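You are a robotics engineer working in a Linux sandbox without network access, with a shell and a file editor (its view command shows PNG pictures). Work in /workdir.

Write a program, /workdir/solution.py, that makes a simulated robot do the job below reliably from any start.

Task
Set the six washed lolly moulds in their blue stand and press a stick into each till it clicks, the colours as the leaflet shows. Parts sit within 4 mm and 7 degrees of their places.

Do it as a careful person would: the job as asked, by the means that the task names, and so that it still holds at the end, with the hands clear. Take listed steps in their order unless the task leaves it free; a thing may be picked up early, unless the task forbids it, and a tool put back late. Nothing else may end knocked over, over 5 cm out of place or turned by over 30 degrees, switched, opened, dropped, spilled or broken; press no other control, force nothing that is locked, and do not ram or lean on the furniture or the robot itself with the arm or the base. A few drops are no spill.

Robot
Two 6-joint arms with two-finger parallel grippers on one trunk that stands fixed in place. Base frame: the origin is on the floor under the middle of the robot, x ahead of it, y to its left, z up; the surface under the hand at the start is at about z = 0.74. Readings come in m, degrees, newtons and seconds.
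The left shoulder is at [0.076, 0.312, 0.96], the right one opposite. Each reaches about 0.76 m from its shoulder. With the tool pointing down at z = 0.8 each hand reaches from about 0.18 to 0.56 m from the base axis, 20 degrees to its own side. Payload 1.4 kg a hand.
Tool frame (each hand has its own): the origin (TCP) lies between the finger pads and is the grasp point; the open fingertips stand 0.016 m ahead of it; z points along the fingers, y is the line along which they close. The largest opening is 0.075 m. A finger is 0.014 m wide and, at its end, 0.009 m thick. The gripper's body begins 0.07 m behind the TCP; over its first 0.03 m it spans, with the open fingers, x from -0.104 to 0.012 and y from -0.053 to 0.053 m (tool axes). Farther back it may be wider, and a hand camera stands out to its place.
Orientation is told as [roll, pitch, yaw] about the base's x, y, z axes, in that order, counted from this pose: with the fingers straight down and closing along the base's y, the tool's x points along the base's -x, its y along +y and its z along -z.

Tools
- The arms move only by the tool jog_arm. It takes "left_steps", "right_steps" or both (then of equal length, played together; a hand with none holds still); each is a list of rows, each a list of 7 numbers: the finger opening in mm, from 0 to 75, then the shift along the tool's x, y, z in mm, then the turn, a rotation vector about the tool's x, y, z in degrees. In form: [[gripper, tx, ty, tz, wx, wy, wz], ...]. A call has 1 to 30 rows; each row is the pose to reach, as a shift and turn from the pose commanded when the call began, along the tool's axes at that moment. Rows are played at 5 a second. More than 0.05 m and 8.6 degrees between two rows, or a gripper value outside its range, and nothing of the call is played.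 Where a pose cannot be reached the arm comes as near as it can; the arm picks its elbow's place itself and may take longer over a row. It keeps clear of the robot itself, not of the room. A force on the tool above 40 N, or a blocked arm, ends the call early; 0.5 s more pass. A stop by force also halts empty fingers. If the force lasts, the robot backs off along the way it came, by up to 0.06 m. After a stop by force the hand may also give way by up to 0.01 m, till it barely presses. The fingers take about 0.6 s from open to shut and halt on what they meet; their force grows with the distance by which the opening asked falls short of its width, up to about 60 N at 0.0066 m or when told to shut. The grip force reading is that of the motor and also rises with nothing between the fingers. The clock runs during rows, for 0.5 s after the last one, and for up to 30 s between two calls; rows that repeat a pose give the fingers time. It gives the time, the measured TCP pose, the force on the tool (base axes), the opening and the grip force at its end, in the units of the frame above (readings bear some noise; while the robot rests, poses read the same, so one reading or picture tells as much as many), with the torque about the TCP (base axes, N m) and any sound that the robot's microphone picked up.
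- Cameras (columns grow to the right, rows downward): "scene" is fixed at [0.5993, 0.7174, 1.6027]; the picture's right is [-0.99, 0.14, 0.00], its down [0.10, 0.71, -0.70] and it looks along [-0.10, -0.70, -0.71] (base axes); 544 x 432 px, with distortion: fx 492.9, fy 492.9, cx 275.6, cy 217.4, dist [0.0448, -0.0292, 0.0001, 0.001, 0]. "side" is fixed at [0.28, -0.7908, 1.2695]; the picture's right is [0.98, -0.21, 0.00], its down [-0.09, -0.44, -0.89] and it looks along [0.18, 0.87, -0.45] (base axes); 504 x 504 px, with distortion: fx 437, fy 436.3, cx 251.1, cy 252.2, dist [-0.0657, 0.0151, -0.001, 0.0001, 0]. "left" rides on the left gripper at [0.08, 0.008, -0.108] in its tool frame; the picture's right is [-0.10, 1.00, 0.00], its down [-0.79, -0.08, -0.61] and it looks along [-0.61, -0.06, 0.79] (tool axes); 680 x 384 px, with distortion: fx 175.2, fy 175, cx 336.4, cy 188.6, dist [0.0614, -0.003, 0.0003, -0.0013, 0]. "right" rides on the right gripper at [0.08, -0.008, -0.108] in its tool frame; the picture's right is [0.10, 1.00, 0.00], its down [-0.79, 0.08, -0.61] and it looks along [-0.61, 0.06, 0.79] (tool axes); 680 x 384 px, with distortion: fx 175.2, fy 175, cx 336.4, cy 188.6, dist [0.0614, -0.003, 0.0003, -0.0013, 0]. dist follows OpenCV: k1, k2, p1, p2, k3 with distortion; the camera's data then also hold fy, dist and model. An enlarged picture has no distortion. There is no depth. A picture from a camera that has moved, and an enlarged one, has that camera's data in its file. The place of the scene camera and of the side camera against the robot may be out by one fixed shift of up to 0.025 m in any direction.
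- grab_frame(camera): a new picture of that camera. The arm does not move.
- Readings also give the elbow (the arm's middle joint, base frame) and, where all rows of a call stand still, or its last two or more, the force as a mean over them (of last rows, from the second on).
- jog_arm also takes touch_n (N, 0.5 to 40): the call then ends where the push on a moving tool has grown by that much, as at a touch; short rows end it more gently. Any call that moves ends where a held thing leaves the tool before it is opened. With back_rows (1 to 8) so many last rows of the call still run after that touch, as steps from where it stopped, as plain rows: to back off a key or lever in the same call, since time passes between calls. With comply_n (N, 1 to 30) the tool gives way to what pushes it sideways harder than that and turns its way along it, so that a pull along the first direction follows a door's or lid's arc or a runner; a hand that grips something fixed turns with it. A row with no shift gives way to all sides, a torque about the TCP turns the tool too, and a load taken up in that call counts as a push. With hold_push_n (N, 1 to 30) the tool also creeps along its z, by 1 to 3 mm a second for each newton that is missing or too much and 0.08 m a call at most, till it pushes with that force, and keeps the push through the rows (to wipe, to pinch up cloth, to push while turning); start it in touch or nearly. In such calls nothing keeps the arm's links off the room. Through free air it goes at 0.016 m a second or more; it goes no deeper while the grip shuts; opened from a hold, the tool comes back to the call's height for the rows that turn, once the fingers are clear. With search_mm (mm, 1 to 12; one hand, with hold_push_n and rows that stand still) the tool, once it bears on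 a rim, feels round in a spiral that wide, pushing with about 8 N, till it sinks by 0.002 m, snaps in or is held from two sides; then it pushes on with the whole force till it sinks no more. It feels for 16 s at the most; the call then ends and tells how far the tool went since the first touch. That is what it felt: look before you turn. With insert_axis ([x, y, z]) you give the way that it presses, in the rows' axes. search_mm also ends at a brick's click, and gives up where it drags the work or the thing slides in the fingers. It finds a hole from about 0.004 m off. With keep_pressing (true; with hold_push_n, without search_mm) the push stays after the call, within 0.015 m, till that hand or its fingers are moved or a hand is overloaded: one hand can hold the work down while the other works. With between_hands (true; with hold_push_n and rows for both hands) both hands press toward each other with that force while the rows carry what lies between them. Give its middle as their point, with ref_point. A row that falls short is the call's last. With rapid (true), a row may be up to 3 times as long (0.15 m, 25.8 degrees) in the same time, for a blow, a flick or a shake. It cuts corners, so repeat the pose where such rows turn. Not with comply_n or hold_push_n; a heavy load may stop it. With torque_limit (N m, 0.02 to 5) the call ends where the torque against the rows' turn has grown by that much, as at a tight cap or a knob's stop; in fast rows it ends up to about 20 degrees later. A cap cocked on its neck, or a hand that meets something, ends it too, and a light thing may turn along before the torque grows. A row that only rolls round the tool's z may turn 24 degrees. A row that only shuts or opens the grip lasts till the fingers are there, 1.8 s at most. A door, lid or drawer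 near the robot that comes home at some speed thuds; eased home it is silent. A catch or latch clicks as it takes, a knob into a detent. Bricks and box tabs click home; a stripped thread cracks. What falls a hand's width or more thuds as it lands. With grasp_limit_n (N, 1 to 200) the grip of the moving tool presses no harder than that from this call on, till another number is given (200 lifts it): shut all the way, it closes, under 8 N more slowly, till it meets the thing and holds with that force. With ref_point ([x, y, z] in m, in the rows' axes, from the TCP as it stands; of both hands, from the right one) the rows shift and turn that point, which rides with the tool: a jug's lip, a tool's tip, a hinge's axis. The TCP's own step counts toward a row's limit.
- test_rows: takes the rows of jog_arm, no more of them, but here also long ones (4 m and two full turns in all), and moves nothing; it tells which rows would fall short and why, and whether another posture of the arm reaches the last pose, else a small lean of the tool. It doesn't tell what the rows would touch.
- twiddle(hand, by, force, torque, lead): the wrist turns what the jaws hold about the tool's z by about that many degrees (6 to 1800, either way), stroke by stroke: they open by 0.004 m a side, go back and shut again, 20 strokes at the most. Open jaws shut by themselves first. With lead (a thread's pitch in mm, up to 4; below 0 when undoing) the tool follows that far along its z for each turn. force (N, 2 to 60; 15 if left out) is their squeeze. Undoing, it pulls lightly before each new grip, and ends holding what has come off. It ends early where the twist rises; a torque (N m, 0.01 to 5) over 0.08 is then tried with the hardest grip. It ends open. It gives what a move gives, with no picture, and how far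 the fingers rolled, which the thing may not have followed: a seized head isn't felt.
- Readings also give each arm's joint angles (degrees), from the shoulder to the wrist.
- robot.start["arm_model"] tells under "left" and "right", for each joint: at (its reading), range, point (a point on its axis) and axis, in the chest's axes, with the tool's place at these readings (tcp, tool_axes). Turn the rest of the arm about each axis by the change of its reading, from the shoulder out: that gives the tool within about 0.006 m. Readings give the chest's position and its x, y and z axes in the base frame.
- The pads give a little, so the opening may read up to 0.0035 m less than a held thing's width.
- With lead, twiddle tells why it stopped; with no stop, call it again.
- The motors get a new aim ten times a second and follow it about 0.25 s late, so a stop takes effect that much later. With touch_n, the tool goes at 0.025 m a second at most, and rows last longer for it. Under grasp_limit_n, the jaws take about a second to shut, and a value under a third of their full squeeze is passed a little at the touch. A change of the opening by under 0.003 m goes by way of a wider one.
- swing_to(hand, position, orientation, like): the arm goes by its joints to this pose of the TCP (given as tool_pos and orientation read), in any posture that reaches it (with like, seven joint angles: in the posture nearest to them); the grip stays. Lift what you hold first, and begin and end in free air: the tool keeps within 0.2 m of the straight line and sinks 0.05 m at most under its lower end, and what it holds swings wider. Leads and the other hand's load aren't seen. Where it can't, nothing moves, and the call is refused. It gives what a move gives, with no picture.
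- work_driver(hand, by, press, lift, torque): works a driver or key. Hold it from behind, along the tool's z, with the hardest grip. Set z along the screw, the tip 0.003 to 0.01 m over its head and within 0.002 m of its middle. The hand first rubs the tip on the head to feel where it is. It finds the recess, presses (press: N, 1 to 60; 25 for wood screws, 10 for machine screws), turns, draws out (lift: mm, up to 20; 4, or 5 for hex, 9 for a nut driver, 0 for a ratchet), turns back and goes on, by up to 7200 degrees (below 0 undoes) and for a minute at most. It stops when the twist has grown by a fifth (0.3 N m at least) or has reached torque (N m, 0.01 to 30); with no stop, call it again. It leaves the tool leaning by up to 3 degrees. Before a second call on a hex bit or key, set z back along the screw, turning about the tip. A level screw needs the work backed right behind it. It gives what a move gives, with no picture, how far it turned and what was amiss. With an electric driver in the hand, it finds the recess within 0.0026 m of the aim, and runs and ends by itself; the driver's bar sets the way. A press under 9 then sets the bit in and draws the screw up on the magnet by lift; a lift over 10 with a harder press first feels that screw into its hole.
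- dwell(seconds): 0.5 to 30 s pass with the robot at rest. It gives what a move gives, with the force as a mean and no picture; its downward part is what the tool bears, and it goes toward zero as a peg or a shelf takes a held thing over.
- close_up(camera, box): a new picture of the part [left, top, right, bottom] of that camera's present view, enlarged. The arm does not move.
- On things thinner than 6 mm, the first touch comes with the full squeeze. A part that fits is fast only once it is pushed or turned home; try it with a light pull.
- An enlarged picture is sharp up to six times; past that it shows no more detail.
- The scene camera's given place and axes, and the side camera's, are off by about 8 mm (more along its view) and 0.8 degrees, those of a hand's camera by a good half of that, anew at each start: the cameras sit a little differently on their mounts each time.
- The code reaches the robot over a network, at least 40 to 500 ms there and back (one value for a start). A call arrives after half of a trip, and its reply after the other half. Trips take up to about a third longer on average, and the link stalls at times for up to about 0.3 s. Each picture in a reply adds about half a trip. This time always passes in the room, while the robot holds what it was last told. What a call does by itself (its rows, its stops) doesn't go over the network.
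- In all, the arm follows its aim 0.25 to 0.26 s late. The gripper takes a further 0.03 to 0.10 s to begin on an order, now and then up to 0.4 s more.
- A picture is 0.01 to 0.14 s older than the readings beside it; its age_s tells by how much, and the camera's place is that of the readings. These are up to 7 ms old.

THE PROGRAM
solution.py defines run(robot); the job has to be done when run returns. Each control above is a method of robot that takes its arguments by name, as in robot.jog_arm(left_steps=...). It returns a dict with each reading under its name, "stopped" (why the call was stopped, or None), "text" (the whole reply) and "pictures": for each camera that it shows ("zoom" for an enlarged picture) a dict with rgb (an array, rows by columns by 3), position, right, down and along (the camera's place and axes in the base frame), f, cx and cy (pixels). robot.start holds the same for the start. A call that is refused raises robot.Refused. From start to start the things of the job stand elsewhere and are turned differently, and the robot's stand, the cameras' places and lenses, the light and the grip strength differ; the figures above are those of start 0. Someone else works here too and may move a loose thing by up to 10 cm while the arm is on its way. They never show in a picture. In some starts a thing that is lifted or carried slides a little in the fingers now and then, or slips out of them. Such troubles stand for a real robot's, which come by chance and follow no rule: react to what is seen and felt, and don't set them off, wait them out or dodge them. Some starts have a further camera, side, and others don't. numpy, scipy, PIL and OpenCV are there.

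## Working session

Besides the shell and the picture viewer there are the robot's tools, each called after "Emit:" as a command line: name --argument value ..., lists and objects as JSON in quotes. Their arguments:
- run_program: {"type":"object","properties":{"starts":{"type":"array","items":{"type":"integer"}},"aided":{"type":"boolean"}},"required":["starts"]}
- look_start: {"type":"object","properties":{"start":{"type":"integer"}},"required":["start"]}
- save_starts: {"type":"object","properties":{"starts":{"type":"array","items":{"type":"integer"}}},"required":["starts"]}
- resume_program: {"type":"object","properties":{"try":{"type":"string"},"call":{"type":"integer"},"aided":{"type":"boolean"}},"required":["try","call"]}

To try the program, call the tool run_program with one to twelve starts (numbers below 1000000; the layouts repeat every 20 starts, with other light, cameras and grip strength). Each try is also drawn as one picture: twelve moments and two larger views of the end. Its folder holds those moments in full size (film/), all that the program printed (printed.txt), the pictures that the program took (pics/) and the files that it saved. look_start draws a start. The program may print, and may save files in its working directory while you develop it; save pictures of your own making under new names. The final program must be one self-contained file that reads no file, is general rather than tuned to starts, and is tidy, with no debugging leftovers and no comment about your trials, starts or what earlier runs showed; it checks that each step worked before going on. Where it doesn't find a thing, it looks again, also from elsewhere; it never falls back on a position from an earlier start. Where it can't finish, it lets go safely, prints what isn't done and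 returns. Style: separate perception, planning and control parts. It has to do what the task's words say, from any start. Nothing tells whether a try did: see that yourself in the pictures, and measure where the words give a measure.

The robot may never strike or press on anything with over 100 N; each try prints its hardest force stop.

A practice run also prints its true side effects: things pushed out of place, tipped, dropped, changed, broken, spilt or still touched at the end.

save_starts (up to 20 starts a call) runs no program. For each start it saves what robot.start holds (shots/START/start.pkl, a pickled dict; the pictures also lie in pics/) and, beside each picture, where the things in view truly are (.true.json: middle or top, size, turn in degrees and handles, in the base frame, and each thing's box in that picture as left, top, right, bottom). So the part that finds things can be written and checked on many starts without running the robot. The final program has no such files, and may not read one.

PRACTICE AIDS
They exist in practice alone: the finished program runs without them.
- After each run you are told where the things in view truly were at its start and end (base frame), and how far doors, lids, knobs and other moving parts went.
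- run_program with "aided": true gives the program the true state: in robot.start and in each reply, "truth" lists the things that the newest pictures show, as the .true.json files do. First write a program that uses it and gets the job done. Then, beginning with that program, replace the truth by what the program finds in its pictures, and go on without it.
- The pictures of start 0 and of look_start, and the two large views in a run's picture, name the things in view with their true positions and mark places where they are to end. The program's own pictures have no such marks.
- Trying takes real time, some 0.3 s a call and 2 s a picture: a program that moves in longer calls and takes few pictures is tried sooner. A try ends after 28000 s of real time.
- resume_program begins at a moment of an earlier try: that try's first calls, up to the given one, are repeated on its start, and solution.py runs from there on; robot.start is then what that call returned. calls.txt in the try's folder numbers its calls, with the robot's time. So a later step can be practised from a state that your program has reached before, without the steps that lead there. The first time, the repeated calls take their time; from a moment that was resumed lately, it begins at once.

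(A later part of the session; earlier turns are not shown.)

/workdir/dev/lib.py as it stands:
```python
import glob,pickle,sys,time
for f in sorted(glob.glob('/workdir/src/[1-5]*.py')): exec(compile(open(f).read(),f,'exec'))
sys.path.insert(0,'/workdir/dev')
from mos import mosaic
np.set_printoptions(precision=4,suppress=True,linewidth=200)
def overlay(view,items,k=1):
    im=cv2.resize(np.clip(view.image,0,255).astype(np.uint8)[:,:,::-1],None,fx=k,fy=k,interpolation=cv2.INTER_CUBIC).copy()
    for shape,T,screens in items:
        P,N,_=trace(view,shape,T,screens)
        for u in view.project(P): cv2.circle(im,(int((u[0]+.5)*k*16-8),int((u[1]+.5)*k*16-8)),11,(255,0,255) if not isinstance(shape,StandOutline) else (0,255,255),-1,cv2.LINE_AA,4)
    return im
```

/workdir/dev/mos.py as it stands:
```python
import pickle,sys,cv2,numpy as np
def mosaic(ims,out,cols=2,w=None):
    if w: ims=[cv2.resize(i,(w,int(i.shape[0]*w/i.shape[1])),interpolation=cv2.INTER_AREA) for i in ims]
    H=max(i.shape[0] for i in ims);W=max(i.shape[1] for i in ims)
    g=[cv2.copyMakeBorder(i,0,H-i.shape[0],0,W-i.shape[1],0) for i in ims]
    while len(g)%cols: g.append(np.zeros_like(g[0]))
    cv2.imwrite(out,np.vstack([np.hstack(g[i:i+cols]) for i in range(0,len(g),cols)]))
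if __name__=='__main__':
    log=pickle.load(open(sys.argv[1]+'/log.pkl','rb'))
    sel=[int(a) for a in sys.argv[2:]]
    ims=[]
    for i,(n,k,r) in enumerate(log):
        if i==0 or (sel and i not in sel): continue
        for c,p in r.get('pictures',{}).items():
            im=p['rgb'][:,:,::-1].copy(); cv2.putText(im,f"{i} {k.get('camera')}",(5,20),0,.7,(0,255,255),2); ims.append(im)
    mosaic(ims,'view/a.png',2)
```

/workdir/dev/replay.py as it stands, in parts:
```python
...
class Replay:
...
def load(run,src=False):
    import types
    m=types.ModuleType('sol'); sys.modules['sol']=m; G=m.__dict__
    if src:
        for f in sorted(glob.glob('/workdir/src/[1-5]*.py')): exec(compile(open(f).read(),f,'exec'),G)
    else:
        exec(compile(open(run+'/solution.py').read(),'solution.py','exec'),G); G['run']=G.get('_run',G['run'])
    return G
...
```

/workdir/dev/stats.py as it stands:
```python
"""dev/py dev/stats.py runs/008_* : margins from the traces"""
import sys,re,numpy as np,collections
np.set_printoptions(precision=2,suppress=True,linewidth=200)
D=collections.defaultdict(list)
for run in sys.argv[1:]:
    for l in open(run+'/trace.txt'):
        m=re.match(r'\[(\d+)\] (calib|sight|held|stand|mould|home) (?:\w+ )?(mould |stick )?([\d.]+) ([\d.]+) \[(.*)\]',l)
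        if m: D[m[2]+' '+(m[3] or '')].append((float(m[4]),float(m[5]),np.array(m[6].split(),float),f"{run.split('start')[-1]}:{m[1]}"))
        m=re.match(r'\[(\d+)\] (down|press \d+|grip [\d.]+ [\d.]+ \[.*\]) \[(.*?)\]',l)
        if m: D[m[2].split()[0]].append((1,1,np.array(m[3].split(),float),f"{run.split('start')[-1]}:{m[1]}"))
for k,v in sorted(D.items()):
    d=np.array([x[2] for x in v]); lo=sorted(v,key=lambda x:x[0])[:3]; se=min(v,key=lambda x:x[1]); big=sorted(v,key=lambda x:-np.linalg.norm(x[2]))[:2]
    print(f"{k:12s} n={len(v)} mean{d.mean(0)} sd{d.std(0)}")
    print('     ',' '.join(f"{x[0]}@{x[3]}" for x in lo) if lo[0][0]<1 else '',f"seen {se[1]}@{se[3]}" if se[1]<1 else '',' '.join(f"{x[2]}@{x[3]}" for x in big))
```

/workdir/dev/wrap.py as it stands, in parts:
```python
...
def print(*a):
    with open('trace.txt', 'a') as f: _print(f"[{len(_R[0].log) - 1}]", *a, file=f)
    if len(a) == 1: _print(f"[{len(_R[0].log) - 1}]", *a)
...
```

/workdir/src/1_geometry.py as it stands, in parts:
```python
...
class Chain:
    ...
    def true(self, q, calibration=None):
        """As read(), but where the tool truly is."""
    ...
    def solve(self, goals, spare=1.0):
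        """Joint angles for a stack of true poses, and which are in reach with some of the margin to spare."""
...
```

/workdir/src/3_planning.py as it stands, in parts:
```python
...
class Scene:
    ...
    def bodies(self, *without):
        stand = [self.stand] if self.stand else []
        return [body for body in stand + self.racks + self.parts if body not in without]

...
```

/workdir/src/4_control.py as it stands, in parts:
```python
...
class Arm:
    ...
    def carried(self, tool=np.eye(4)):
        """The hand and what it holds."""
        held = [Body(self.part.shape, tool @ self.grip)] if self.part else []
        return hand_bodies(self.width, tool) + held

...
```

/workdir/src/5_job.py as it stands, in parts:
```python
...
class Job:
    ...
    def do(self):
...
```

```bash
cd /workdir && sed -n 1,140p runs/010_start14/trace.txt | cut -c1-200
```

```text
[9] calib left 0.9 1.0 [-11.4  -4.6   2.3  -2.    1.1  -0.9]
[11] calib left 0.82 0.95 [ 0.5  0.1 -0.7  0.1  0.2  0. ]
[13] calib left 0.81 1.0 [ 0.5  0.5  0.2 -0.2 -0.1 -0. ]
[15] calib left 0.83 0.99 [ 0.3  0.5  0.4 -0.  -0.  -0.1]
[25] calib right 0.91 1.0 [ 4.7 -1.3  0.1 -1.7 -1.2 -1. ]
[27] calib right 0.86 1.0 [-0.1 -0.5 -0.7  0.3 -0.   0. ]
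[29] calib right 0.89 0.99 [ 0.5 -0.5  0.3 -0.1  0.2 -0.1]
[31] calib right 0.86 1.0 [-0.4  0.6 -0.   0.2  0.1  0.1]
[34] calib left 0.89 1.0 [-0.8 -1.4 -0.6  0.1 -0.2 -0.2]
[36] leaflet 0.05 0.1 None
[38] leaflet 0.05 0.0 None
[41] leaflet -0.15 0.1 ('red', 'yellow', 'purple', 'green', 'pink', 'orange')
[44] found white mould [0.427 0.328 0.772] [ 0.998  0.064 -0.003] False
[44] found white mould [0.427 0.253 0.771] [0.998 0.063 0.001] False
[44] found white mould [0.427 0.178 0.771] [ 0.998  0.057 -0.009] False
[44] found white mould [0.597 0.328 0.772] [0.998 0.063 0.014] False
[44] found white mould [0.598 0.253 0.771] [0.998 0.062 0.016] False
[44] found white mould [0.597 0.178 0.771] [ 0.998  0.06  -0.006] False
[47] found red stick [ 0.405 -0.313  0.808] [0.001 0.001 1.   ] True
[47] found orange stick [ 0.486 -0.212  0.807] [-0.001  0.003  1.   ] True
[47] found yellow stick [ 0.405 -0.212  0.808] [ 0.005 -0.     1.   ] True
[47] found green stick [ 0.57  -0.211  0.804] [0.003 0.003 1.   ] True
[47] found purple stick [ 0.486 -0.313  0.809] [ 0.    -0.002  1.   ] True
[47] found pink stick [ 0.567 -0.313  0.808] [0.002 0.005 1.   ] True
[50] check white mould 1.0 0.84 [-0.5 -1.5 -0.3 -0.   0.3  0. ]
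[50] check white mould 1.0 1.0 [-0.4 -1.5 -0.4  0.  -0.   0.3]
[50] pick white mould left [ 0.334  0.021 -0.943  0.4    0.161  0.78 ]
[52] sight white mould 0.27 1.0 [-4.2 -0.1  6.  -0.1  1.7  0.5]
[54] back right mould: the white mould is not where it was expected
[57] check white mould 0.98 1.0 [-0.4 -0.9 -0.3 -0.   0.2  0.1]
[57] found white mould [0.484 0.179 0.77 ] [0.987 0.072 0.146] False
[59] check white mould 0.98 0.78 [-0.2 -1.  -0.  -0.   0.5  0.3]
[59] check white mould 0.99 1.0 [ 0.  -0.6 -0.6  0.  -0.5  0.3]
[59] check white mould 1.0 1.0 [-0.1 -0.2 -0.  -0.1  0.9  0.1]
[59] pick white mould left [ 0.299  0.022 -0.954  0.458  0.167  0.776]
[61] sight white mould 1.0 1.0 [ 0.4 -0.6  2.1  0.2 -1.9 -0.2]
[64] grip 0.0309 0.0298 [-4.5  0.9  1.1] [ 1.8  0.2  0.2 -0.2 -0.3  0.1]
[65] meet [ 0.155 -0.893 -0.423  0.424  0.007  0.914] [-0.148  0.856 -0.496  0.429 -0.025  0.95 ]
[68] sight white mould 0.98 0.88 [2.5 0.9 1.2 3.  0.9 0.3]
[74] grip 0.0341 0.0351 [0.2 0.7 0.5] [-0.2 -0.2  0.8 -0.1  0.3 -0.1]
[79] held white mould 1.0 0.7 [-0.7 -0.   0.3 -0.   0.  -0. ]
[79] stand 0.88 0.86 [-0.1 -0.5 -0.1 -0.1 -0.4  0. ]
[85] down [-0.7 -1.3  1.6 -0.1  0.4 -0.1] [0.8 1.3 1.6]
[88] home white mould 0.96 1.0 [-0.5 -1.8  1.   0.4 -0.4 -0. ]
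[92] check white mould 1.0 0.9 [-0.4 -0.4  1.3 -0.   0.4  0. ]
[92] check white mould 1.0 1.0 [ 0.3 -0.5  0.6  0.  -0.6  0. ]
[92] pick white mould left [ 0.346  0.021 -0.938  0.571  0.173  0.781]
[94] sight white mould 1.0 1.0 [-0.8 -2.  -1.1  0.  -0.1 -0. ]
[98] grip 0.029 0.0298 [ 1.4 -1.   0.8] [ 0.3  0.8  0.2  0.  -0.4  0.2]
[99] meet [ 0.168 -0.97  -0.174  0.418  0.005  0.912] [-0.339  0.818 -0.464  0.436 -0.023  0.95 ]
[100] back middle mould: the right arm has no clear way
[101] meet [ 0.168 -0.97  -0.174  0.418  0.005  0.912] [-0.339  0.818 -0.464  0.436 -0.023  0.95 ]
[104] sight white mould 0.95 0.89 [ 3.2  2.1  2.7  1.8  0.4 -0.6]
[109] grip 0.0342 0.0351 [-4.7 -0.9 -0.5] [-0.2  0.1  1.5  0.2  0.4 -0.1]
[114] held white mould 0.92 0.73 [-0.4  0.9 -0.3  0.1  0.3  0. ]
[114] stand 0.86 0.59 [-0.5 -0.8 -0.7  0.2 -0.   0.2]
[117] down [ 0.3 -0.3  0.3 -0.2 -0.  -0.2] [-0.4 -0.1  1.8]
[120] home white mould 0.95 1.0 [-0.2 -0.5  0.8  0.5 -0.8  0. ]
[124] check white mould 1.0 1.0 [-0.4 -0.7 -0.5 -0.   0.3  0. ]
[124] check white mould 1.0 1.0 [-0.3 -0.7 -0.6  0.  -0.3  0.1]
[124] pick white mould left [ 0.347  0.022 -0.938  0.396  0.237  0.78 ]
[126] sight white mould 1.0 1.0 [ 0.7 -1.2  0.5  0.  -0.2 -0.2]
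[128] grip 0.0288 0.0298 [-1.1  0.7  1.6] [ 0.3 -0.5  0.2 -0.  -0.3  0. ]
[129] meet [ 0.451 -0.786 -0.423  0.41   0.004  0.917] [-0.004  0.795 -0.606  0.438 -0.022  0.948]
[132] sight white mould 0.99 0.86 [ 0.8 -0.9 -0.5  1.5  0.6 -1. ]
[136] grip 0.0344 0.0351 [4.1 1.  2.3] [-0.4  1.  -0.   0.7  0.3 -0.1]
[141] held white mould 0.91 0.77 [-1.6 -0.5 -1.5  1.1  0.9  0. ]
[141] stand 0.96 0.3 [ 0.4 -2.2  0.3  0.3  0.3  0.3]
[147] down [-0.3 -0.8  2.4  0.1 -0.1  0.1] [ 0.1 -0.5  2.5]
[150] home white mould 0.97 1.0 [ 0.6 -1.3  1.6  0.5 -0.3  0. ]
[154] check white mould 0.99 1.0 [-0.9 -1.1  0.9 -0.   0.7 -0.1]
[154] check white mould 1.0 1.0 [-0.8 -0.8  0.6 -0.   0.3 -0.1]
[154] pick white mould left [ 0.351  0.021 -0.936  0.566  0.248  0.781]
[156] sight white mould 1.0 1.0 [ 0.2 -1.2 -0.3 -0.   0.1 -0. ]
[161] grip 0.0287 0.0298 [-6.3  1.3  1.2] [ 0.5 -0.3  0.1  0.   0.2  0. ]
[162] meet [ 0.155 -0.893 -0.423  0.423  0.011  0.916] [-0.087  0.933 -0.349  0.429 -0.028  0.947]
[165] sight white mould 0.96 0.92 [ 0.9  1.4  1.8  1.6  0.3 -0. ]
[168] grip 0.0332 0.0351 [-5.3 -1.3  0.8] [-0.8  0.2 -1.   0.2  0.5 -0.1]
[173] held white mould 0.92 0.71 [-1.   0.4  0.3 -0.1 -0.2 -0. ]
[173] stand 0.9 0.85 [-0.4 -0.2  0.4 -0.1  0.   0.1]
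[177] down [ 0.5  0.5  1.   0.3 -0.  -0. ] [-0.7  0.6  3.2]
[180] home white mould 0.91 1.0 [-0.5  2.3  0.8  0.1 -0.2 -0. ]
[184] check white mould 1.0 1.0 [-0.2 -0.8 -1.2 -0.   0.3 -0.3]
[184] pick white mould left [ 0.334  0.019 -0.942  0.391  0.312  0.78 ]
[186] sight white mould 0.99 1.0 [ 0.6  1.2  1.1  0.1 -1.   0.2]
[188] grip 0.0291 0.0298 [-4.3  0.6  1.4] [ 1.  -0.   0.4 -0.  -0.5 -0.2]
[189] meet [ 0.155 -0.893 -0.423  0.423  0.011  0.917] [-0.091  0.936 -0.339  0.429 -0.028  0.947]
[192] sight white mould 0.94 0.93 [ 1.3  0.4  1.1  1.7  0.3 -0. ]
[196] grip 0.034 0.0351 [-5.2 -0.7  0.6] [-1.   0.7 -0.3 -0.1  0.2 -0. ]
[201] held white mould 0.92 0.71 [-0.7  1.  -0.   0.2 -0.1  0. ]
[201] stand 0.94 0.78 [-0.6 -0.  -0.5  0.   0.   0.1]
[205] down [ 0.4  1.4  0.6 -0.2 -0.1  0.2] [1.  0.5 2.8]
[208] home white mould 0.91 1.0 [-0.1  1.6  0.9  0.4 -0.4 -0. ]
[212] check white mould 1.0 1.0 [-0.9  0.2  0.5 -0.   0.8 -0.3]
[212] pick white mould left [ 0.342  0.02  -0.94   0.561  0.324  0.781]
[214] sight white mould 1.0 1.0 [ 0.5 -2.  -0.2  0.  -0.5 -0.1]
[216] grip 0.0288 0.0298 [1.5 0.6 1.7] [ 0.4  0.  -0.3  0.1  0.2  0.3]
[217] meet [ 0.155 -0.893 -0.423  0.423  0.011  0.916] [-0.082  0.933 -0.35   0.429 -0.028  0.947]
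[220] sight white mould 0.94 0.93 [1.7 0.3 0.3 1.5 0.4 0.2]
[225] grip 0.0335 0.0351 [-5.8 -2.7 -0.4] [-0.4  0.1 -0.2 -0.2  0.3  0. ]
[230] held white mould 0.89 0.69 [0.2 0.4 1.7 0.1 0.1 0. ]
[230] stand 0.96 0.49 [ 1.2 -0.7 -0.3  0.4  0.1  0.1]
[236] down [ 0.3 -0.8  1.3  0.3 -0.1 -0. ] [ 3.1  2.9 -0.5]
[239] home white mould 0.94 1.0 [ 1.7 -0.8  1.8  0.7 -0.1  0. ]
[242] check red stick 1.0 0.62 [ 0.   0.1 -0.3  0.  -0.  -0. ]
[242] check orange stick 1.0 1.0 [-0.   1.3  0.1 -0.2 -0.1 -0. ]
[242] check yellow stick 1.0 0.7 [-0.3  1.1 -0.2 -0.3 -0.2  0. ]
[242] check purple stick 1.0 1.0 [-0.5  0.3  1.1 -0.1 -0.1 -0. ]
[242] check pink stick 0.94 1.0 [-0.2  0.4  1.2 -0.3 -0.1  0. ]
[242] pick purple stick right [ 0.391  0.164 -0.906  0.513 -0.322  0.84 ]
[244] sight purple stick 1.0 1.0 [ 0.5 -0.8  1.4  0.1 -0.6  0. ]
[249] grip 0.0135 0.0135 [ 0.9  0.2 -0.5] [-0.3  0.4 -0.3  0.1  0.1 -0. ]
[252] held purple stick 0.93 0.69 [ 0.5  0.8 -0.3  0.   0.4  0. ]
[252] mould 0.93 0.82 [-0.5 -2.3 -0.5  0.1 -0.5 -0. ]
[256] press 0 [ 0.3  0.2  1.7  0.  -0.   0.2] [0.6 0.5 3.5]
[257] reply right None snap 0.0135 [-7.2 -4.3  5.5] [ 0.533 -0.087  0.874] []
[257] press 2 [-0.1  0.9 -0.1 -0.  -0.2  0.2] [-7.2 -4.3  5.5]
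[260] home purple stick 0.99 1.0 [-0.7 -0.4  0.6  0.1 -0.5  0. ]
[263] check red stick 1.0 1.0 [ 1.2  0.6 -1.1  0.   0.  -0. ]
[263] check orange stick 0.98 1.0 [ 0.4  1.1  1.1  0.   0.  -0. ]
[263] check yellow stick 1.0 1.0 [ 0.1  1.1  1.5 -0.1 -0.2  0. ]
[263] pick yellow stick right [ 0.496 -0.044 -0.867  0.427 -0.225  0.839]
[265] sight yellow stick 0.96 1.0 [-1.1  0.1  1.  -0.  -0.4  0. ]
[267] grip 0.0132 0.0135 [-3.6 -0.8  0.7] [ 0.1  0.1  0.1 -0.2 -0.3 -0.6]
[270] held yellow stick 0.91 0.71 [ 1.1  0.9 -2.9 -3.4  5.2 -0. ]
[270] mould 0.86 0.97 [ 0.4 -1.6  0.2  0.5 -0.4  0. ]
[272] held yellow stick 0.93 0.71 [ 0.4 -0.  -0.2  0.1 -0.2  0. ]
[272] mould 0.9 0.97 [ 1.4 -2.9  0.8  0.3 -0.4  0. ]
[276] press 0 [ 0.7  0.7  1.1 -0.1  0.   0.3] [0.  0.1 2.2]
[277] reply right None snap 0.0123 [5.4 2.7 7. ] [ 0.529 -0.023  0.878] []
[277] press 2 [ 0.5  0.9  0.1  0.2 -0.1  0. ] [5.4 2.7 7. ]
[280] home yellow stick 1.0 1.0 [ 1.9 -0.8  1.8  0.2  0.3  0. ]
[283] check red stick 1.0 1.0 [-0.1  0.7  0.9 -0.1 -0.1  0. ]
[283] check orange stick 0.96 1.0 [ 0.3  1.6  0.6 -0.1  0.1  0. ]
[283] pick red stick right [ 0.61  -0.21  -0.764  0.433 -0.325  0.838]
[285] sight red stick 1.0 1.0 [-0.4  0.   1.2 -0.3 -0.3  0. ]
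[287] grip 0.0123 0.0135 [-2.4 -0.4  0.4] [ 0.9 -0.8  0.3 -0.  -0.5 -0.6]
[290] held red stick 1.0 0.72 [2.4 1.9 0.  0.  0.1 0. ]
[290] mould 0.94 1.0 [ 0.7 -1.4 -0.1  0.4 -0.1  0. ]
[293] reply right None snap 0.0123 [1.7 1.5 2.7] [0.527 0.046 0.875] []
```

```bash
cd /workdir && dev/py dev/stats.py runs/010_* ; grep -n "^\[2[789][0-9]\]\|^\[3[01][0-9]\]" runs/010_start2/trace.txt | cut -c1-200
```

```text
calib        n=27 mean[-0.24 -0.05  0.03 -0.04  0.04 -0.01] sd[2.74 1.37 0.7  0.63 0.4  0.36]
      0.81@14:13 0.81@2:27 0.82@0:14 seen 0.95@14:11 [-11.4  -4.6   2.3  -2.    1.1  -0.9]@14:9 [-5.4  4.1  1.   1.4  0.7  0.6]@2:25
down         n=18 mean[-0.05 -0.11  1.1   0.01 -0.05  0.02] sd[0.67 0.67 0.98 0.17 0.2  0.15]
        [-1.5  0.1  3.7 -0.2 -0.1  0.1]@2:99 [ 0.5  0.3  2.5  0.2 -0.2 -0. ]@0:218
grip         n=54 mean[ 0.39  0.09 -0.04  0.03 -0.06 -0.04] sd[0.78 0.54 0.8  0.18 0.31 0.22]
        [ 2.4  0.2  0.4 -0.1 -0.1 -0.2]@0:294 [ 1.2  1.2  1.7  0.1 -0.4  0.2]@2:173
held mould   n=19 mean[-0.38  0.26 -0.08  0.04  0.3   0.01] sd[0.68 0.55 0.94 0.64 1.47 0.02]
      0.89@14:230 0.91@14:141 0.92@0:128 seen 0.69@14:230 [-0.7 -0.2  1.9 -2.1  5.5  0.1]@2:188 [-0.3 -0.1 -0.5  0.7 -2.8 -0. ]@0:157
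held stick   n=25 mean[ 0.52  0.46 -0.24 -0.43  0.68  0.  ] sd[0.91 0.76 0.8  0.88 1.53 0.  ]
      0.84@2:372 0.91@0:255 0.91@14:270 seen 0.67@2:372 [ 1.1  0.9 -2.9 -3.4  5.2 -0. ]@14:270 [-0.7 -0.  -0.2 -2.5  5.2 -0. ]@0:253
home mould   n=18 mean[-0.63  0.08  1.01  0.48 -0.49  0.  ] sd[1.06 1.33 0.35 0.17 0.24 0.  ]
      0.91@14:180 0.91@14:208 0.91@2:102  [-2.8  0.2  1.   0.8 -0.5  0. ]@2:261 [-0.9 -2.4  0.5  0.7 -0.4  0. ]@2:162
home stick   n=18 mean[ 0.66  0.43  1.46  0.36 -0.17  0.  ] sd[1.34 1.29 0.52 0.14 0.2  0.  ]
      0.91@14:337 0.93@2:380 0.94@0:304  [ 3.7 -0.5  1.7  0.4 -0.3  0. ]@14:296 [ 3.1 -2.2  0.9  0.4 -0.1 -0. ]@2:338
mould        n=25 mean[ 0.2  -0.81  0.27  0.41 -0.35  0.  ] sd[1.12 1.35 0.59 0.15 0.23 0.  ]
      0.83@0:253 0.83@14:327 0.84@14:308 seen 0.76@2:328 [ 1.4 -2.9  0.8  0.3 -0.4  0. ]@14:272 [-0.1 -3.   0.6  0.6 -0.4 -0. ]@2:330
press        n=31 mean[ 0.48  0.28  0.84  0.08 -0.12  0.03] sd[0.75 0.73 1.45 0.15 0.18 0.13]
        [-1.3 -1.2  5.4 -0.1  0.  -0. ]@2:396 [ 0.1 -0.6  4.8  0.  -0.1 -0. ]@2:277
sight mould  n=38 mean[ 0.43 -0.4   0.84  1.2   0.08 -0.01] sd[1.23 0.98 1.2  1.79 0.73 0.34]
      0.27@14:52 0.83@2:177 0.83@2:179 seen 0.82@0:119 [ 2.2  0.3  2.3  9.7  1.7 -0. ]@2:177 [-4.2 -0.1  6.  -0.1  1.7  0.5]@14:52
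sight stick  n=19 mean[-0.9  -0.55  1.55 -0.1  -0.51 -0.04] sd[0.93 0.79 1.36 0.82 0.69 0.16]
      0.33@2:287 0.91@2:365 0.95@0:226  [-2.6 -1.   4.9  0.1 -1.  -0. ]@0:331 [-3.  -0.9  4.3  0.  -0.4  0. ]@14:342
stand        n=19 mean[-0.56 -0.31 -0.06  0.11  0.03  0.15] sd[0.65 0.66 0.49 0.18 0.16 0.1 ]
      0.79@0:99 0.82@2:188 0.84@0:157 seen 0.27@0:128 [ 0.4 -2.2  0.3  0.3  0.3  0.3]@14:141 [-1.8 -0.7  0.1  0.2  0.1 -0. ]@2:252
115:[272] held purple stick 0.96 0.68 [ 1.5  0.6 -1.4 -0.4  0.3  0. ]
116:[272] mould 0.85 0.96 [-0.  -2.1 -0.3  0.6 -0.8 -0. ]
117:[277] press 0 [ 0.1 -0.6  4.8  0.  -0.1 -0. ] [ 0.9 -0.2  2.3]
118:[278] reply right None snap 0.0133 [-0.3  0.2  2.7] [ 0.514 -0.082  0.866] []
119:[278] press 2 [ 1.   1.   0.5  0.2 -0.1  0.1] [-0.3  0.2  2.7]
120:[281] home purple stick 0.99 1.0 [ 0.  -0.   0.6  0.3  0.1 -0. ]
121:[284] check orange stick 1.0 1.0 [ 0.1  0.1  1.8 -0.  -0.   0. ]
122:[284] check yellow stick 0.92 1.0 [ 1.2 -0.8  5.7 -0.3  1.3  0. ]
123:[284] check red stick 0.98 1.0 [-1.1 -1.6  1.9 -0.  -0.2 -0. ]
124:[284] pick yellow stick left [ 0.403 -0.849 -0.342  0.389 -0.204  0.836]
125:[287] sight yellow stick 0.33 1.0 [-0.3  0.2 -0.4 -3.3 -3.3 -0.7]
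126:[289] back middle stick: the yellow stick is not where it was expected
127:[292] check orange stick 1.0 1.0 [ 2.2  3.   1.  -0.1 -0.   0. ]
128:[292] check red stick 1.0 0.75 [ 0.3  1.2  2.6 -0.  -0.   0. ]
129:[292] found yellow stick [ 0.408 -0.209  0.809] [-0.002 -0.002  1.   ] True
130:[294] check orange stick 1.0 1.0 [ 1.7  3.6  0.8  0.   0.  -0. ]
131:[294] check red stick 1.0 0.56 [-0.5  1.7  3.2 -0.  -0.  -0. ]
132:[294] check yellow stick 1.0 1.0 [-0.6  0.5  0.2 -0.1 -0.1 -0. ]
133:[294] pick yellow stick right [ 0.48   0.152 -0.864  0.392 -0.204  0.829]
134:[296] sight yellow stick 1.0 1.0 [-1.5 -2.1  1.7 -0.1 -0.2 -0. ]
135:[302] grip 0.0135 0.0135 [4.3 0.6 0.5] [ 0.7  0.5  1.2  0.1 -0.2 -0.3]
136:[305] held yellow stick 0.92 0.69 [ 0.1  0.1 -0.4  0.3  0.1  0. ]
137:[305] mould 0.9 0.97 [ 0.5 -1.  -0.1  0.3 -0.3  0. ]
138:[307] held yellow stick 0.96 0.69 [ 0.5 -0.2 -0.4 -0.   0.1 -0. ]
139:[307] mould 0.92 0.97 [ 0.3 -0.4  0.2  0.4 -0.3  0. ]
140:[311] press 0 [-0.5 -0.7  2.7 -0.2  0.1 -0.1] [-2.1 -0.7  2. ]
141:[312] reply right None snap 0.0134 [5.5 4.2 7.4] [ 0.52  -0.012  0.866] []
142:[312] press 2 [ 1.   0.5 -0.2  0.4 -0.3 -0. ] [5.5 4.2 7.4]
143:[315] home yellow stick 0.96 1.0 [ 1.8  1.   1.5  0.5 -0.4  0. ]
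144:[318] check orange stick 0.95 0.71 [-0.1  0.9  1.9 -0.1 -0.   0. ]
145:[318] check red stick 1.0 1.0 [-1.4 -0.8  3.4 -0.1 -0.1 -0. ]
146:[318] pick red stick right [ 0.541 -0.342 -0.769  0.386 -0.305  0.828]
```

```bash
cd /workdir && cat dev/show.py; cat dev/py; dev/py dev/show.py runs/010_start2 284 287 292 294
```

```text
"""dev/py dev/show.py RUN [--refit] idx... : overlays of logged fits"""
exec(open('/workdir/dev/lib.py').read())
_c={}
def shape_of(n):
    if isinstance(n,str): return dict(stand=STAND,mould=MOULD.shape,stick=STICK.shape,mouldtop=TOPS[MOULD],sticktop=TOPS[STICK])[n]
    if n[0]=='standoutline': return StandOutline(n[1],n[2])
    if n[0]=='fingers': return FingerOutline(n[1])
    key=n[1].tobytes()
    if key not in _c: _c[key]=Lathe(n[1]) if n[0]=='lathe' else Hull(n[1],.1)
    return _c[key]
class Run:
    def __init__(s,run):
        s.name=run; s.log=pickle.load(open(run+'/log.pkl','rb')); s.views,s.fits=pickle.load(open(run+'/fits.pkl','rb')); s._v=(None,None)
    def pic(s,i):
        p=list(s.log[i][2]['pictures'].values())[0]; return dict(p,rgb=cv2.imdecode(p['rgb'],1))
    def view(s,i):
        if s._v[0]!=i: v=s.views[i]; s._v=(i,View(s.pic(i),v['camera'],v['gains'],v['own_hand']))
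        return s._v[1]
    def screens(s,f): return [Body(shape_of(n),T) for n,T in f['screens']]
    def refit(s,f): return locate(s.view(f['i']),shape_of(f['shape']),f['colour'],f['guess'],f['sigma'],s.screens(f),**f['k'])
    def image(s,i,refit=False):
        if i not in s.views: im=s.pic(i)['rgb'][:,:,::-1].copy(); label=''
        else:
            items=[];label=''
            for f in s.fits:
                if f['i']!=i: continue
                T,su,se=f['pose'],f['support'],f['seen']
                if refit and f['guess'] is not None: r=s.refit(f); T,su,se=r.pose,r.support,r.seen
                items.append((shape_of(f['shape']),T,s.screens(f))); label+=f" {f['colour']} {su:.2f}/{se:.2f}" if su<9 else ''
            im=overlay(s.view(i),items)
        cv2.putText(im,f"{s.name.split('start')[-1]}:{i}"+label,(5,18),0,.55,(0,255,0),2); return im
if __name__=='__main__':
    a=sys.argv[1:]; ims=[]
    for x in a:
        if x.startswith('runs'): R=Run(x)
        elif x.lstrip('-').isdigit(): i=int(x); ims.append(R.image(i if i>0 else list(R.views)[i],'--refit' in a))
    if ims: mosaic(ims,'view/a.png',2 if len(ims)<=6 else 3,w=None if len(ims)<=6 else 500)
    else: print(list(R.views))
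#!/bin/bash
cd /workdir
export OMP_NUM_THREADS=1 OPENBLAS_NUM_THREADS=1 MALLOC_TRIM_THRESHOLD_=1000000000 MALLOC_MMAP_THRESHOLD_=1000000000 PYTHONPATH=/workdir/dev:$PYTHONPATH
rm -f view/a.png; exec python3 "$@"
```

View /workdir/view/a.png

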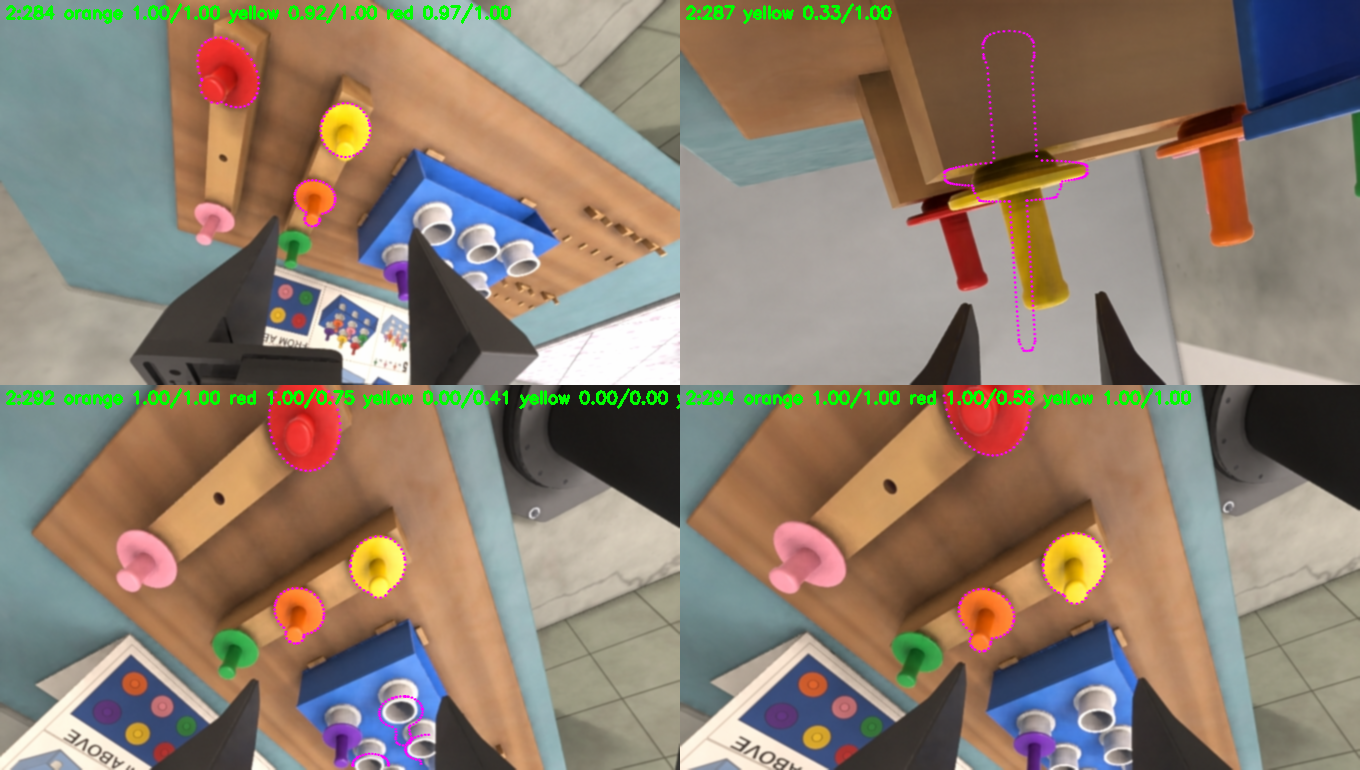

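```bash
cd /workdir && ls dev; cat dev/lib.py; cat dev/ed.py; cat dev/fake.py
```

```text
base.py
build.sh
e1.py
e2.py
ed.py
fake.py
fit0.py
g1.py
g10.py
g11.py
g2.py
g3.py
g4.py
g5.py
g6.py
g7.py
g8.py
g9.py
kin.py
lib.py
mos.py
prof.py
py
replay.py
show.py
stats.py
sum.py
t1.py
tr.py
wrap.py
x1.py
import glob,pickle,sys,time
for f in sorted(glob.glob('/workdir/src/[1-5]*.py')): exec(compile(open(f).read(),f,'exec'))
sys.path.insert(0,'/workdir/dev')
from mos import mosaic
np.set_printoptions(precision=4,suppress=True,linewidth=200)
def overlay(view,items,k=1):
    im=cv2.resize(np.clip(view.image,0,255).astype(np.uint8)[:,:,::-1],None,fx=k,fy=k,interpolation=cv2.INTER_CUBIC).copy()
    for shape,T,screens in items:
        P,N,_=trace(view,shape,T,screens)
        for u in view.project(P): cv2.circle(im,(int((u[0]+.5)*k*16-8),int((u[1]+.5)*k*16-8)),11,(255,0,255) if not isinstance(shape,StandOutline) else (0,255,255),-1,cv2.LINE_AA,4)
    return im
def sub(f,a,b,n=1):
    s=open(f).read(); assert s.count(a)>=1,(f,a); open(f,'w').write(s.replace(a,b) if n==0 else s.replace(a,b,n))
def between(f,a,b,new):
    s=open(f).read(); i=s.index(a); j=s.index(b,i+1) if b else len(s); open(f,'w').write(s[:i]+new+s[j:])
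g,p,pl,c,j=['/workdir/src/'+x for x in('1_geometry.py','2_perception.py','3_planning.py','4_control.py','5_job.py')]
w='/workdir/dev/wrap.py'
# kinematic dry run of the planner on the nominal scene
exec(open('dev/lib.py').read())
class FakeRobot:
    def __init__(s,start): s.start=start
def nominal():
    sc=Scene(); sc.stand=Body(STAND,pose(pos=(.485,-.01,.816))); sc.colours=('red','yellow','purple','green','pink','orange')
    for x in(.4265,.5965):
        for y in(.175,.25,.325): sc.parts.append(Part(MOULD,'white',squared(pose(swung(180,90),(x,y,.7715)))))
    for y,cs in((-.21,('yellow','orange','green')),(-.31,('red','purple','pink'))):
        for x,c in zip((.405,.485,.565),cs): sc.parts.append(Part(STICK,c,pose(pos=(x,y,.8107)),racked=True))
    sc.note_racks(); return sc
def desc(T):
    z=T[:3,2]; az=np.arctan2(z[1],z[0])/DEG; t=angle(z,-UP)/DEG; r=Rotation.from_matrix(aim(az,t).T@T[:3,:3]).as_rotvec(degrees=True)[2]
    return f"p={T[:3,3].round(3)} az={az:.0f} tilt={t:.0f} roll={r:.0f}"
def setarm(a,T):
    a.q=a.chain.solve(T[None],0)[0][0]; a.reading=a.chain.read(a.q[None])[0][0]
if __name__=='__main__':
    st=pickle.load(open('shots/0/start.pkl','rb')); arms=[Arm(FakeRobot(st),h) for h in('left','right')]; sc=nominal()
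    for kind in(MOULD,STICK):
      for hole in HOLE_ORDER:
        c='white' if kind is MOULD else sc.colours[hole]
        part=min([p for p in sc.parts if p.colour==c and p.hole is None],key=lambda p:np.linalg.norm(p.pose[:3,3]-sc.stand.pose[:3,3]))
        t=time.time(); g=plan_pick(arms,sc,part,hole); a=g.arm
        print(part.name,hole,a.side,desc(part.pose@g.tool),'t',round(time.time()-t,1))
        a.part,a.grip=part,inverse(g.tool); part.racked=False
        if plan_put(a,sc,hole) is None:
            b=arms[a is arms[0]]; t=time.time(); off,g=next(plan_meetings(a,b,sc,hole)); P=off@a.grip
            print('   meet',desc(off),'| axis',P[:3,2].round(2),'|',desc(P@g.tool),'t',round(time.time()-t,1),clearance(hand_bodies(g.opening),(P@g.tool)[None],hand_bodies(.03,off)))
            a.part=None; a=b; a.part,a.grip=part,inverse(g.tool)
        t=time.time(); seat=plan_put(a,sc,hole); print('   put',desc(seat@inverse(a.grip)),round(time.time()-t,1)); part.pose=seat; part.hole=hole; part.done=True; a.part=None
```

```bash
cd /workdir && cat dev/replay.py; cat dev/tr.py
```

```text
"""python3 dev/replay.py RUN [--src] [show idx...]: replays a try offline, caching every locate() to RUN/fits.pkl"""
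import sys,pickle,io,contextlib,glob,os,time,traceback
import numpy as np, cv2
sys.path.insert(0,'/workdir/dev')
from mos import mosaic
class End(BaseException): pass
class Replay:
    class Refused(Exception): pass
    def __init__(s,log): s.log=log; s.i=0; s.start=s.un(log[0][2])
    def un(s,r):
        r=dict(r)
        if 'pictures' in r: r['pictures']={c:dict(p,rgb=cv2.imdecode(p['rgb'],1)) for c,p in r['pictures'].items()}
        return r
    def __getattr__(s,name):
        def call(**k):
            s.i+=1
            if s.i>=len(s.log) or s.log[s.i][0]!=name: raise End(f'call {s.i}: {name}')
            if 'refused' in s.log[s.i][2]: raise s.Refused(s.log[s.i][2]['refused'])
            return s.un(s.log[s.i][2])
        return call
def load(run,src=False):
    import types
    m=types.ModuleType('sol'); sys.modules['sol']=m; G=m.__dict__
    if src:
        for f in sorted(glob.glob('/workdir/src/[1-5]*.py')): exec(compile(open(f).read(),f,'exec'),G)
    else:
        exec(compile(open(run+'/solution.py').read(),'solution.py','exec'),G); G['run']=G.get('_run',G['run'])
    return G
def overlay(G,view,items,k=1,label=''):
    im=cv2.resize(np.clip(view.image,0,255).astype(np.uint8)[:,:,::-1],None,fx=k,fy=k,interpolation=cv2.INTER_CUBIC).copy()
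    for shape,T,screens in items:
        P,N,_=G['trace'](view,shape,T,screens)
        if not len(P): continue
        for u in view.project(P): cv2.circle(im,(int((u[0]+.5)*k*16-8),int((u[1]+.5)*k*16-8)),11,(255,0,255) if shape is not G['STAND'] else (0,255,255),-1,cv2.LINE_AA,4)
    cv2.putText(im,label,(5,18),0,.55,(0,255,0),2)
    return im
def replay(run,src=False,quiet=True,upto=None):
    G=load(run,src); log=pickle.load(open(run+'/log.pkl','rb')); R=Replay(log[:upto] if upto else log); fits=[]; views={}
    loc=G['locate']; V=G['View'].__init__
    def locate(view,shape,colour,guess,sigma,screens=(),**k):
        f=loc(view,shape,colour,guess,sigma,screens,**k)
        fits.append(dict(i=R.i,view=view,shape=shape,colour=colour,guess=guess,sigma=sigma,screens=[G['Body'](b.shape,b.pose.copy()) for b in screens],k=k,fit=f,pose=f.pose.copy())); return f
    def init(s,*a,**k): V(s,*a,**k); views[R.i]=s
    G['locate']=locate; G['View'].__init__=init
    with contextlib.redirect_stdout(io.StringIO()) if quiet else contextlib.nullcontext():
        try: G['run'](R)
        except End as e: sys.stderr.write(f'end {e}\n')
        except Exception: sys.stderr.write(traceback.format_exc()[-300:])
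    G['locate']=loc
    return G,log,fits,views
if __name__=='__main__':
    a=sys.argv[1:]; run=a.pop(0); src='--src' in a; idx=[int(x) for x in a if x.lstrip('-').isdigit()]
    G,log,fits,views=replay(run,src,'-v' not in a,max(idx)+1 if idx and min(idx)>0 else None)
    print('views',list(views))
    idx=[i if i>0 else list(views)[i] for i in idx]
    ims=[overlay(G,views[i],[(f['shape'],f['pose'],f['screens']) for f in fits if f['i']==i],1,f"{i} "+' '.join(f"{f['colour']} {f['fit'].support:.2f}/{f['fit'].seen:.2f}" for f in fits if f['i']==i)) for i in idx]
    if ims: mosaic(ims,'view/a.png',2)
"""dev/py dev/tr.py RUN [from to]: new true poses as they turn up over a run"""
import sys,pickle,numpy as np
log=pickle.load(open(sys.argv[1]+'/log.pkl','rb'))
a,b=(int(sys.argv[2]),int(sys.argv[3])) if len(sys.argv)>2 else (1,10**6)
seen={}
for i,(n,k,r) in enumerate(log[:b+1]):
    out=[]
    for t in r.get('truth',[]) or []:
        v=np.r_[np.array(t['centre'])*1000,t['tilt']]; L=seen.setdefault(t['name'],[])
        if all(np.abs(v-u).max()>1.5 for u in L):
            L.append(v); out.append(f"{t['name'].replace('lolly ','')} {t['centre']} y{t['yaw']} t{t['tilt']}")
    if out and i>=a: print(i,n,round(r.get('time_s',0)),'; '.join(out))
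```

```bash
cd /workdir && cat > dev/at.py <<'E'
"""at(run, n, src): replay a try up to call n (raises at the next call); gives G and the job"""
import sys,pickle,io,contextlib,numpy as np
from replay import Replay,End,load
def at(run,n,src=False,hook=None):
    G=load(run,src); log=pickle.load(open(run+'/log.pkl','rb')); R=Replay(log[:n+1])
    if '_R' in G:
        G['locate'],G['locate_stand'],G['find_parts'],G['View'].__init__=G['_locate'],G['_ls'],G['_find'],G['_init']
    G['print']=lambda *a:None
    if hook: hook(G,R)
    job=G['Job'](R)
    try: job.do()
    except End: pass
    np.set_printoptions(precision=3,suppress=True,linewidth=200)
    return G,job,R
E
cat > /tmp/a.py <<'E'
from at import *
rec=[]
def hook(G,R):
    pr=G['plan_route']
    def f(arm,scene,goal,others):
        r=pr(arm,scene,goal,others)
        if r is None:
            print('none at',R.i,arm.side)
            (end,),(ok,)=arm.chain.solve(goal[None],spare=.3); print(np.degrees(arm.q),np.degrees(end),ok)
            DEG=G['DEG'];SD=G['SHOULDER_DEGREE']
            for a,b in((0,0),(6,6),(13,0),(0,13),(22,22)):
                corners=np.array([arm.q,arm.q-a*SD,end-b*SD,end])
                route=np.vstack([np.linspace(u,v,int(np.abs(v-u).max()/(1.5*DEG))+1,endpoint=False) for u,v in zip(corners,corners[1:]) if np.any(u!=v)]+[end])
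                tools=arm.chain.true(route)[0]
                print(a,b,(G['clearance'](arm.carried(),tools,others)*1000).round(),(G['clearance'](arm.carried(),tools,scene.bodies(arm.part),scene.floor)*1000).round())
        return r
    G['plan_route']=f
at('runs/010_start14',102,hook=hook)
E
time dev/py /tmp/a.py
```

```text
none at 100 right
[-34.40097812 -15.8580621  115.89254364  61.34391497  91.24427842
  -0.76892937] [ 17.71519666  49.77040241  49.69994309  87.1         27.22857598
 -79.37845545] False
0 0 [15. 15. 15. 15. 15. 15. 15. 15. 15. 15. 15. 15. 15. 15. 15. 15. 15. 15.
 15. 15. 15. 15. 15. 15. 15. 15. 15. 15. 15. 15. 15. 15. 15. 15. 15. 15.
 15. 15. 15. 15. 15. 15. 15. 15. 15. 15. 15. 15. 15. 15. 15. 15. 15. 15.] [15. 15. 15. 15. 15. 15. 15. 15. 15. 15. 15. 15. 15. 15. 15. 15. 15. 15.
 15. 15. 15. 15. 15. 15. 15. 15. 15. 15. 15. 15. 15. 15. 15. 15. 15. 15.
 15. 15. 15. 15. 15. 15. 15. 15. 15. 15. 15. 15. 15. 15. 15. 15. 15. 15.]
6 6 [15. 15. 15. 15. 15. 15. 15. 15. 15. 15. 15. 15. 15. 15. 15. 15. 15. 15.
 15. 15. 15. 15. 15. 15. 15. 15. 15. 15. 15. 15. 15. 15. 15. 15. 15. 15.
 15. 15. 15. 15. 15. 15. 15. 15. 15. 15. 15. 15. 15. 15. 15. 15. 15. 15.
 15. 15. 15. 15. 15. 15. 15. 15. 15. 15.] [15. 15. 15. 15. 15. 15. 15. 15. 15. 15. 15. 15. 15. 15. 15. 15. 15. 15.
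 15. 15. 15. 15. 15. 15. 15. 15. 15. 15. 15. 15. 15. 15. 15. 15. 15. 15.
 15. 15. 15. 15. 15. 15. 15. 15. 15. 15. 15. 15. 15. 15. 15. 15. 15. 15.
 15. 15. 15. 15. 15. 15. 15. 15. 15. 15.]
13 0 [15. 15. 15. 15. 15. 15. 15. 15. 15. 15. 15. 15. 15. 15. 15. 15. 15. 15.
 15. 15. 15. 15. 15. 15. 15. 15. 15. 15. 15. 15. 15. 15. 15. 15. 15. 15.
 15. 15. 15. 15. 15. 15. 15. 15. 15. 15. 15. 15. 15. 15. 15. 15. 15. 15.
 15. 15. 15. 15. 15. 15. 15. 15. 15.] [15. 15. 15. 15. 15. 15. 15. 15. 15. 15. 15. 15. 15. 15. 15. 15. 15. 15.
 15. 15. 15. 15. 15. 15. 15. 15. 15. 15. 15. 15. 15. 15. 15. 15. 15. 15.
 15. 15. 15. 15. 15. 15. 15. 15. 15. 15. 15. 15. 15. 15. 15. 15. 15. 15.
 15. 15. 15. 15. 15. 15. 15. 15. 15.]
0 13 [15. 15. 15. 15. 15. 15. 15. 15. 15. 15. 15. 15. 15. 15. 15. 15. 15. 15.
 15. 15. 15. 15. 15. 15. 15. 15. 15. 15. 15. 15. 15. 15. 15. 15. 15. 15.
 15. 15. 15. 15. 15. 15. 15. 15. 15. 15. 15. 15. 15. 15. 15. 15. 15. 15.
 15. 15. 15. 15. 15. 15. 15. 15. 15.] [15. 15. 15. 15. 15. 15. 15. 15. 15. 15. 15. 15. 15. 15. 15. 15. 15. 15.
 15. 15. 15. 15. 15. 15. 15. 15. 15. 15. 15. 15. 15. 15. 15. 15. 15. 15.
 15. 15. 15. 15. 15. 15. 15. 15. 15. 15. 15. 15. 15. 15. 15. 15. 15. 15.
 15. 15. 15. 15. 15. 15. 15. 15. 15.]
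22 22 [15. 15. 15. 15. 15. 15. 15. 15. 15. 15. 15. 15. 15. 15. 15. 15. 15. 15.
 15. 15. 15. 15. 15. 15. 15. 15. 15. 15. 15. 15. 15. 15. 15. 15. 15. 15.
 15. 15. 15. 15. 15. 15. 15. 15. 15. 15. 15. 15. 15. 15. 15. 15. 15. 15.
 15. 15. 15. 15. 15. 15. 15. 15. 15. 15. 15. 15. 15. 15. 15. 15. 15. 15.
 15. 15. 15. 15. 15. 15. 15. 15. 15. 15. 15. 15.] [15. 15. 15. 15. 15. 15. 15. 15. 15. 15. 15. 15. 15. 15. 15. 15. 15. 15.
 15. 15. 15. 15. 15. 15. 15. 15. 15. 15. 15. 15. 15. 15. 15. 15. 15. 15.
 15. 15. 15. 15. 15. 15. 15. 15. 15. 15. 15. 15. 15. 15. 15. 15. 15. 15.
 15. 15. 15. 15. 15. 15. 15. 15. 15. 15. 15. 15. 15. 15. 15. 15. 15. 15.
 15. 15. 15. 15. 15. 15. 15. 15. 15. 15. 15. 15.]
real	0m45.409s
user	0m31.490s
sys	0m13.484s
```

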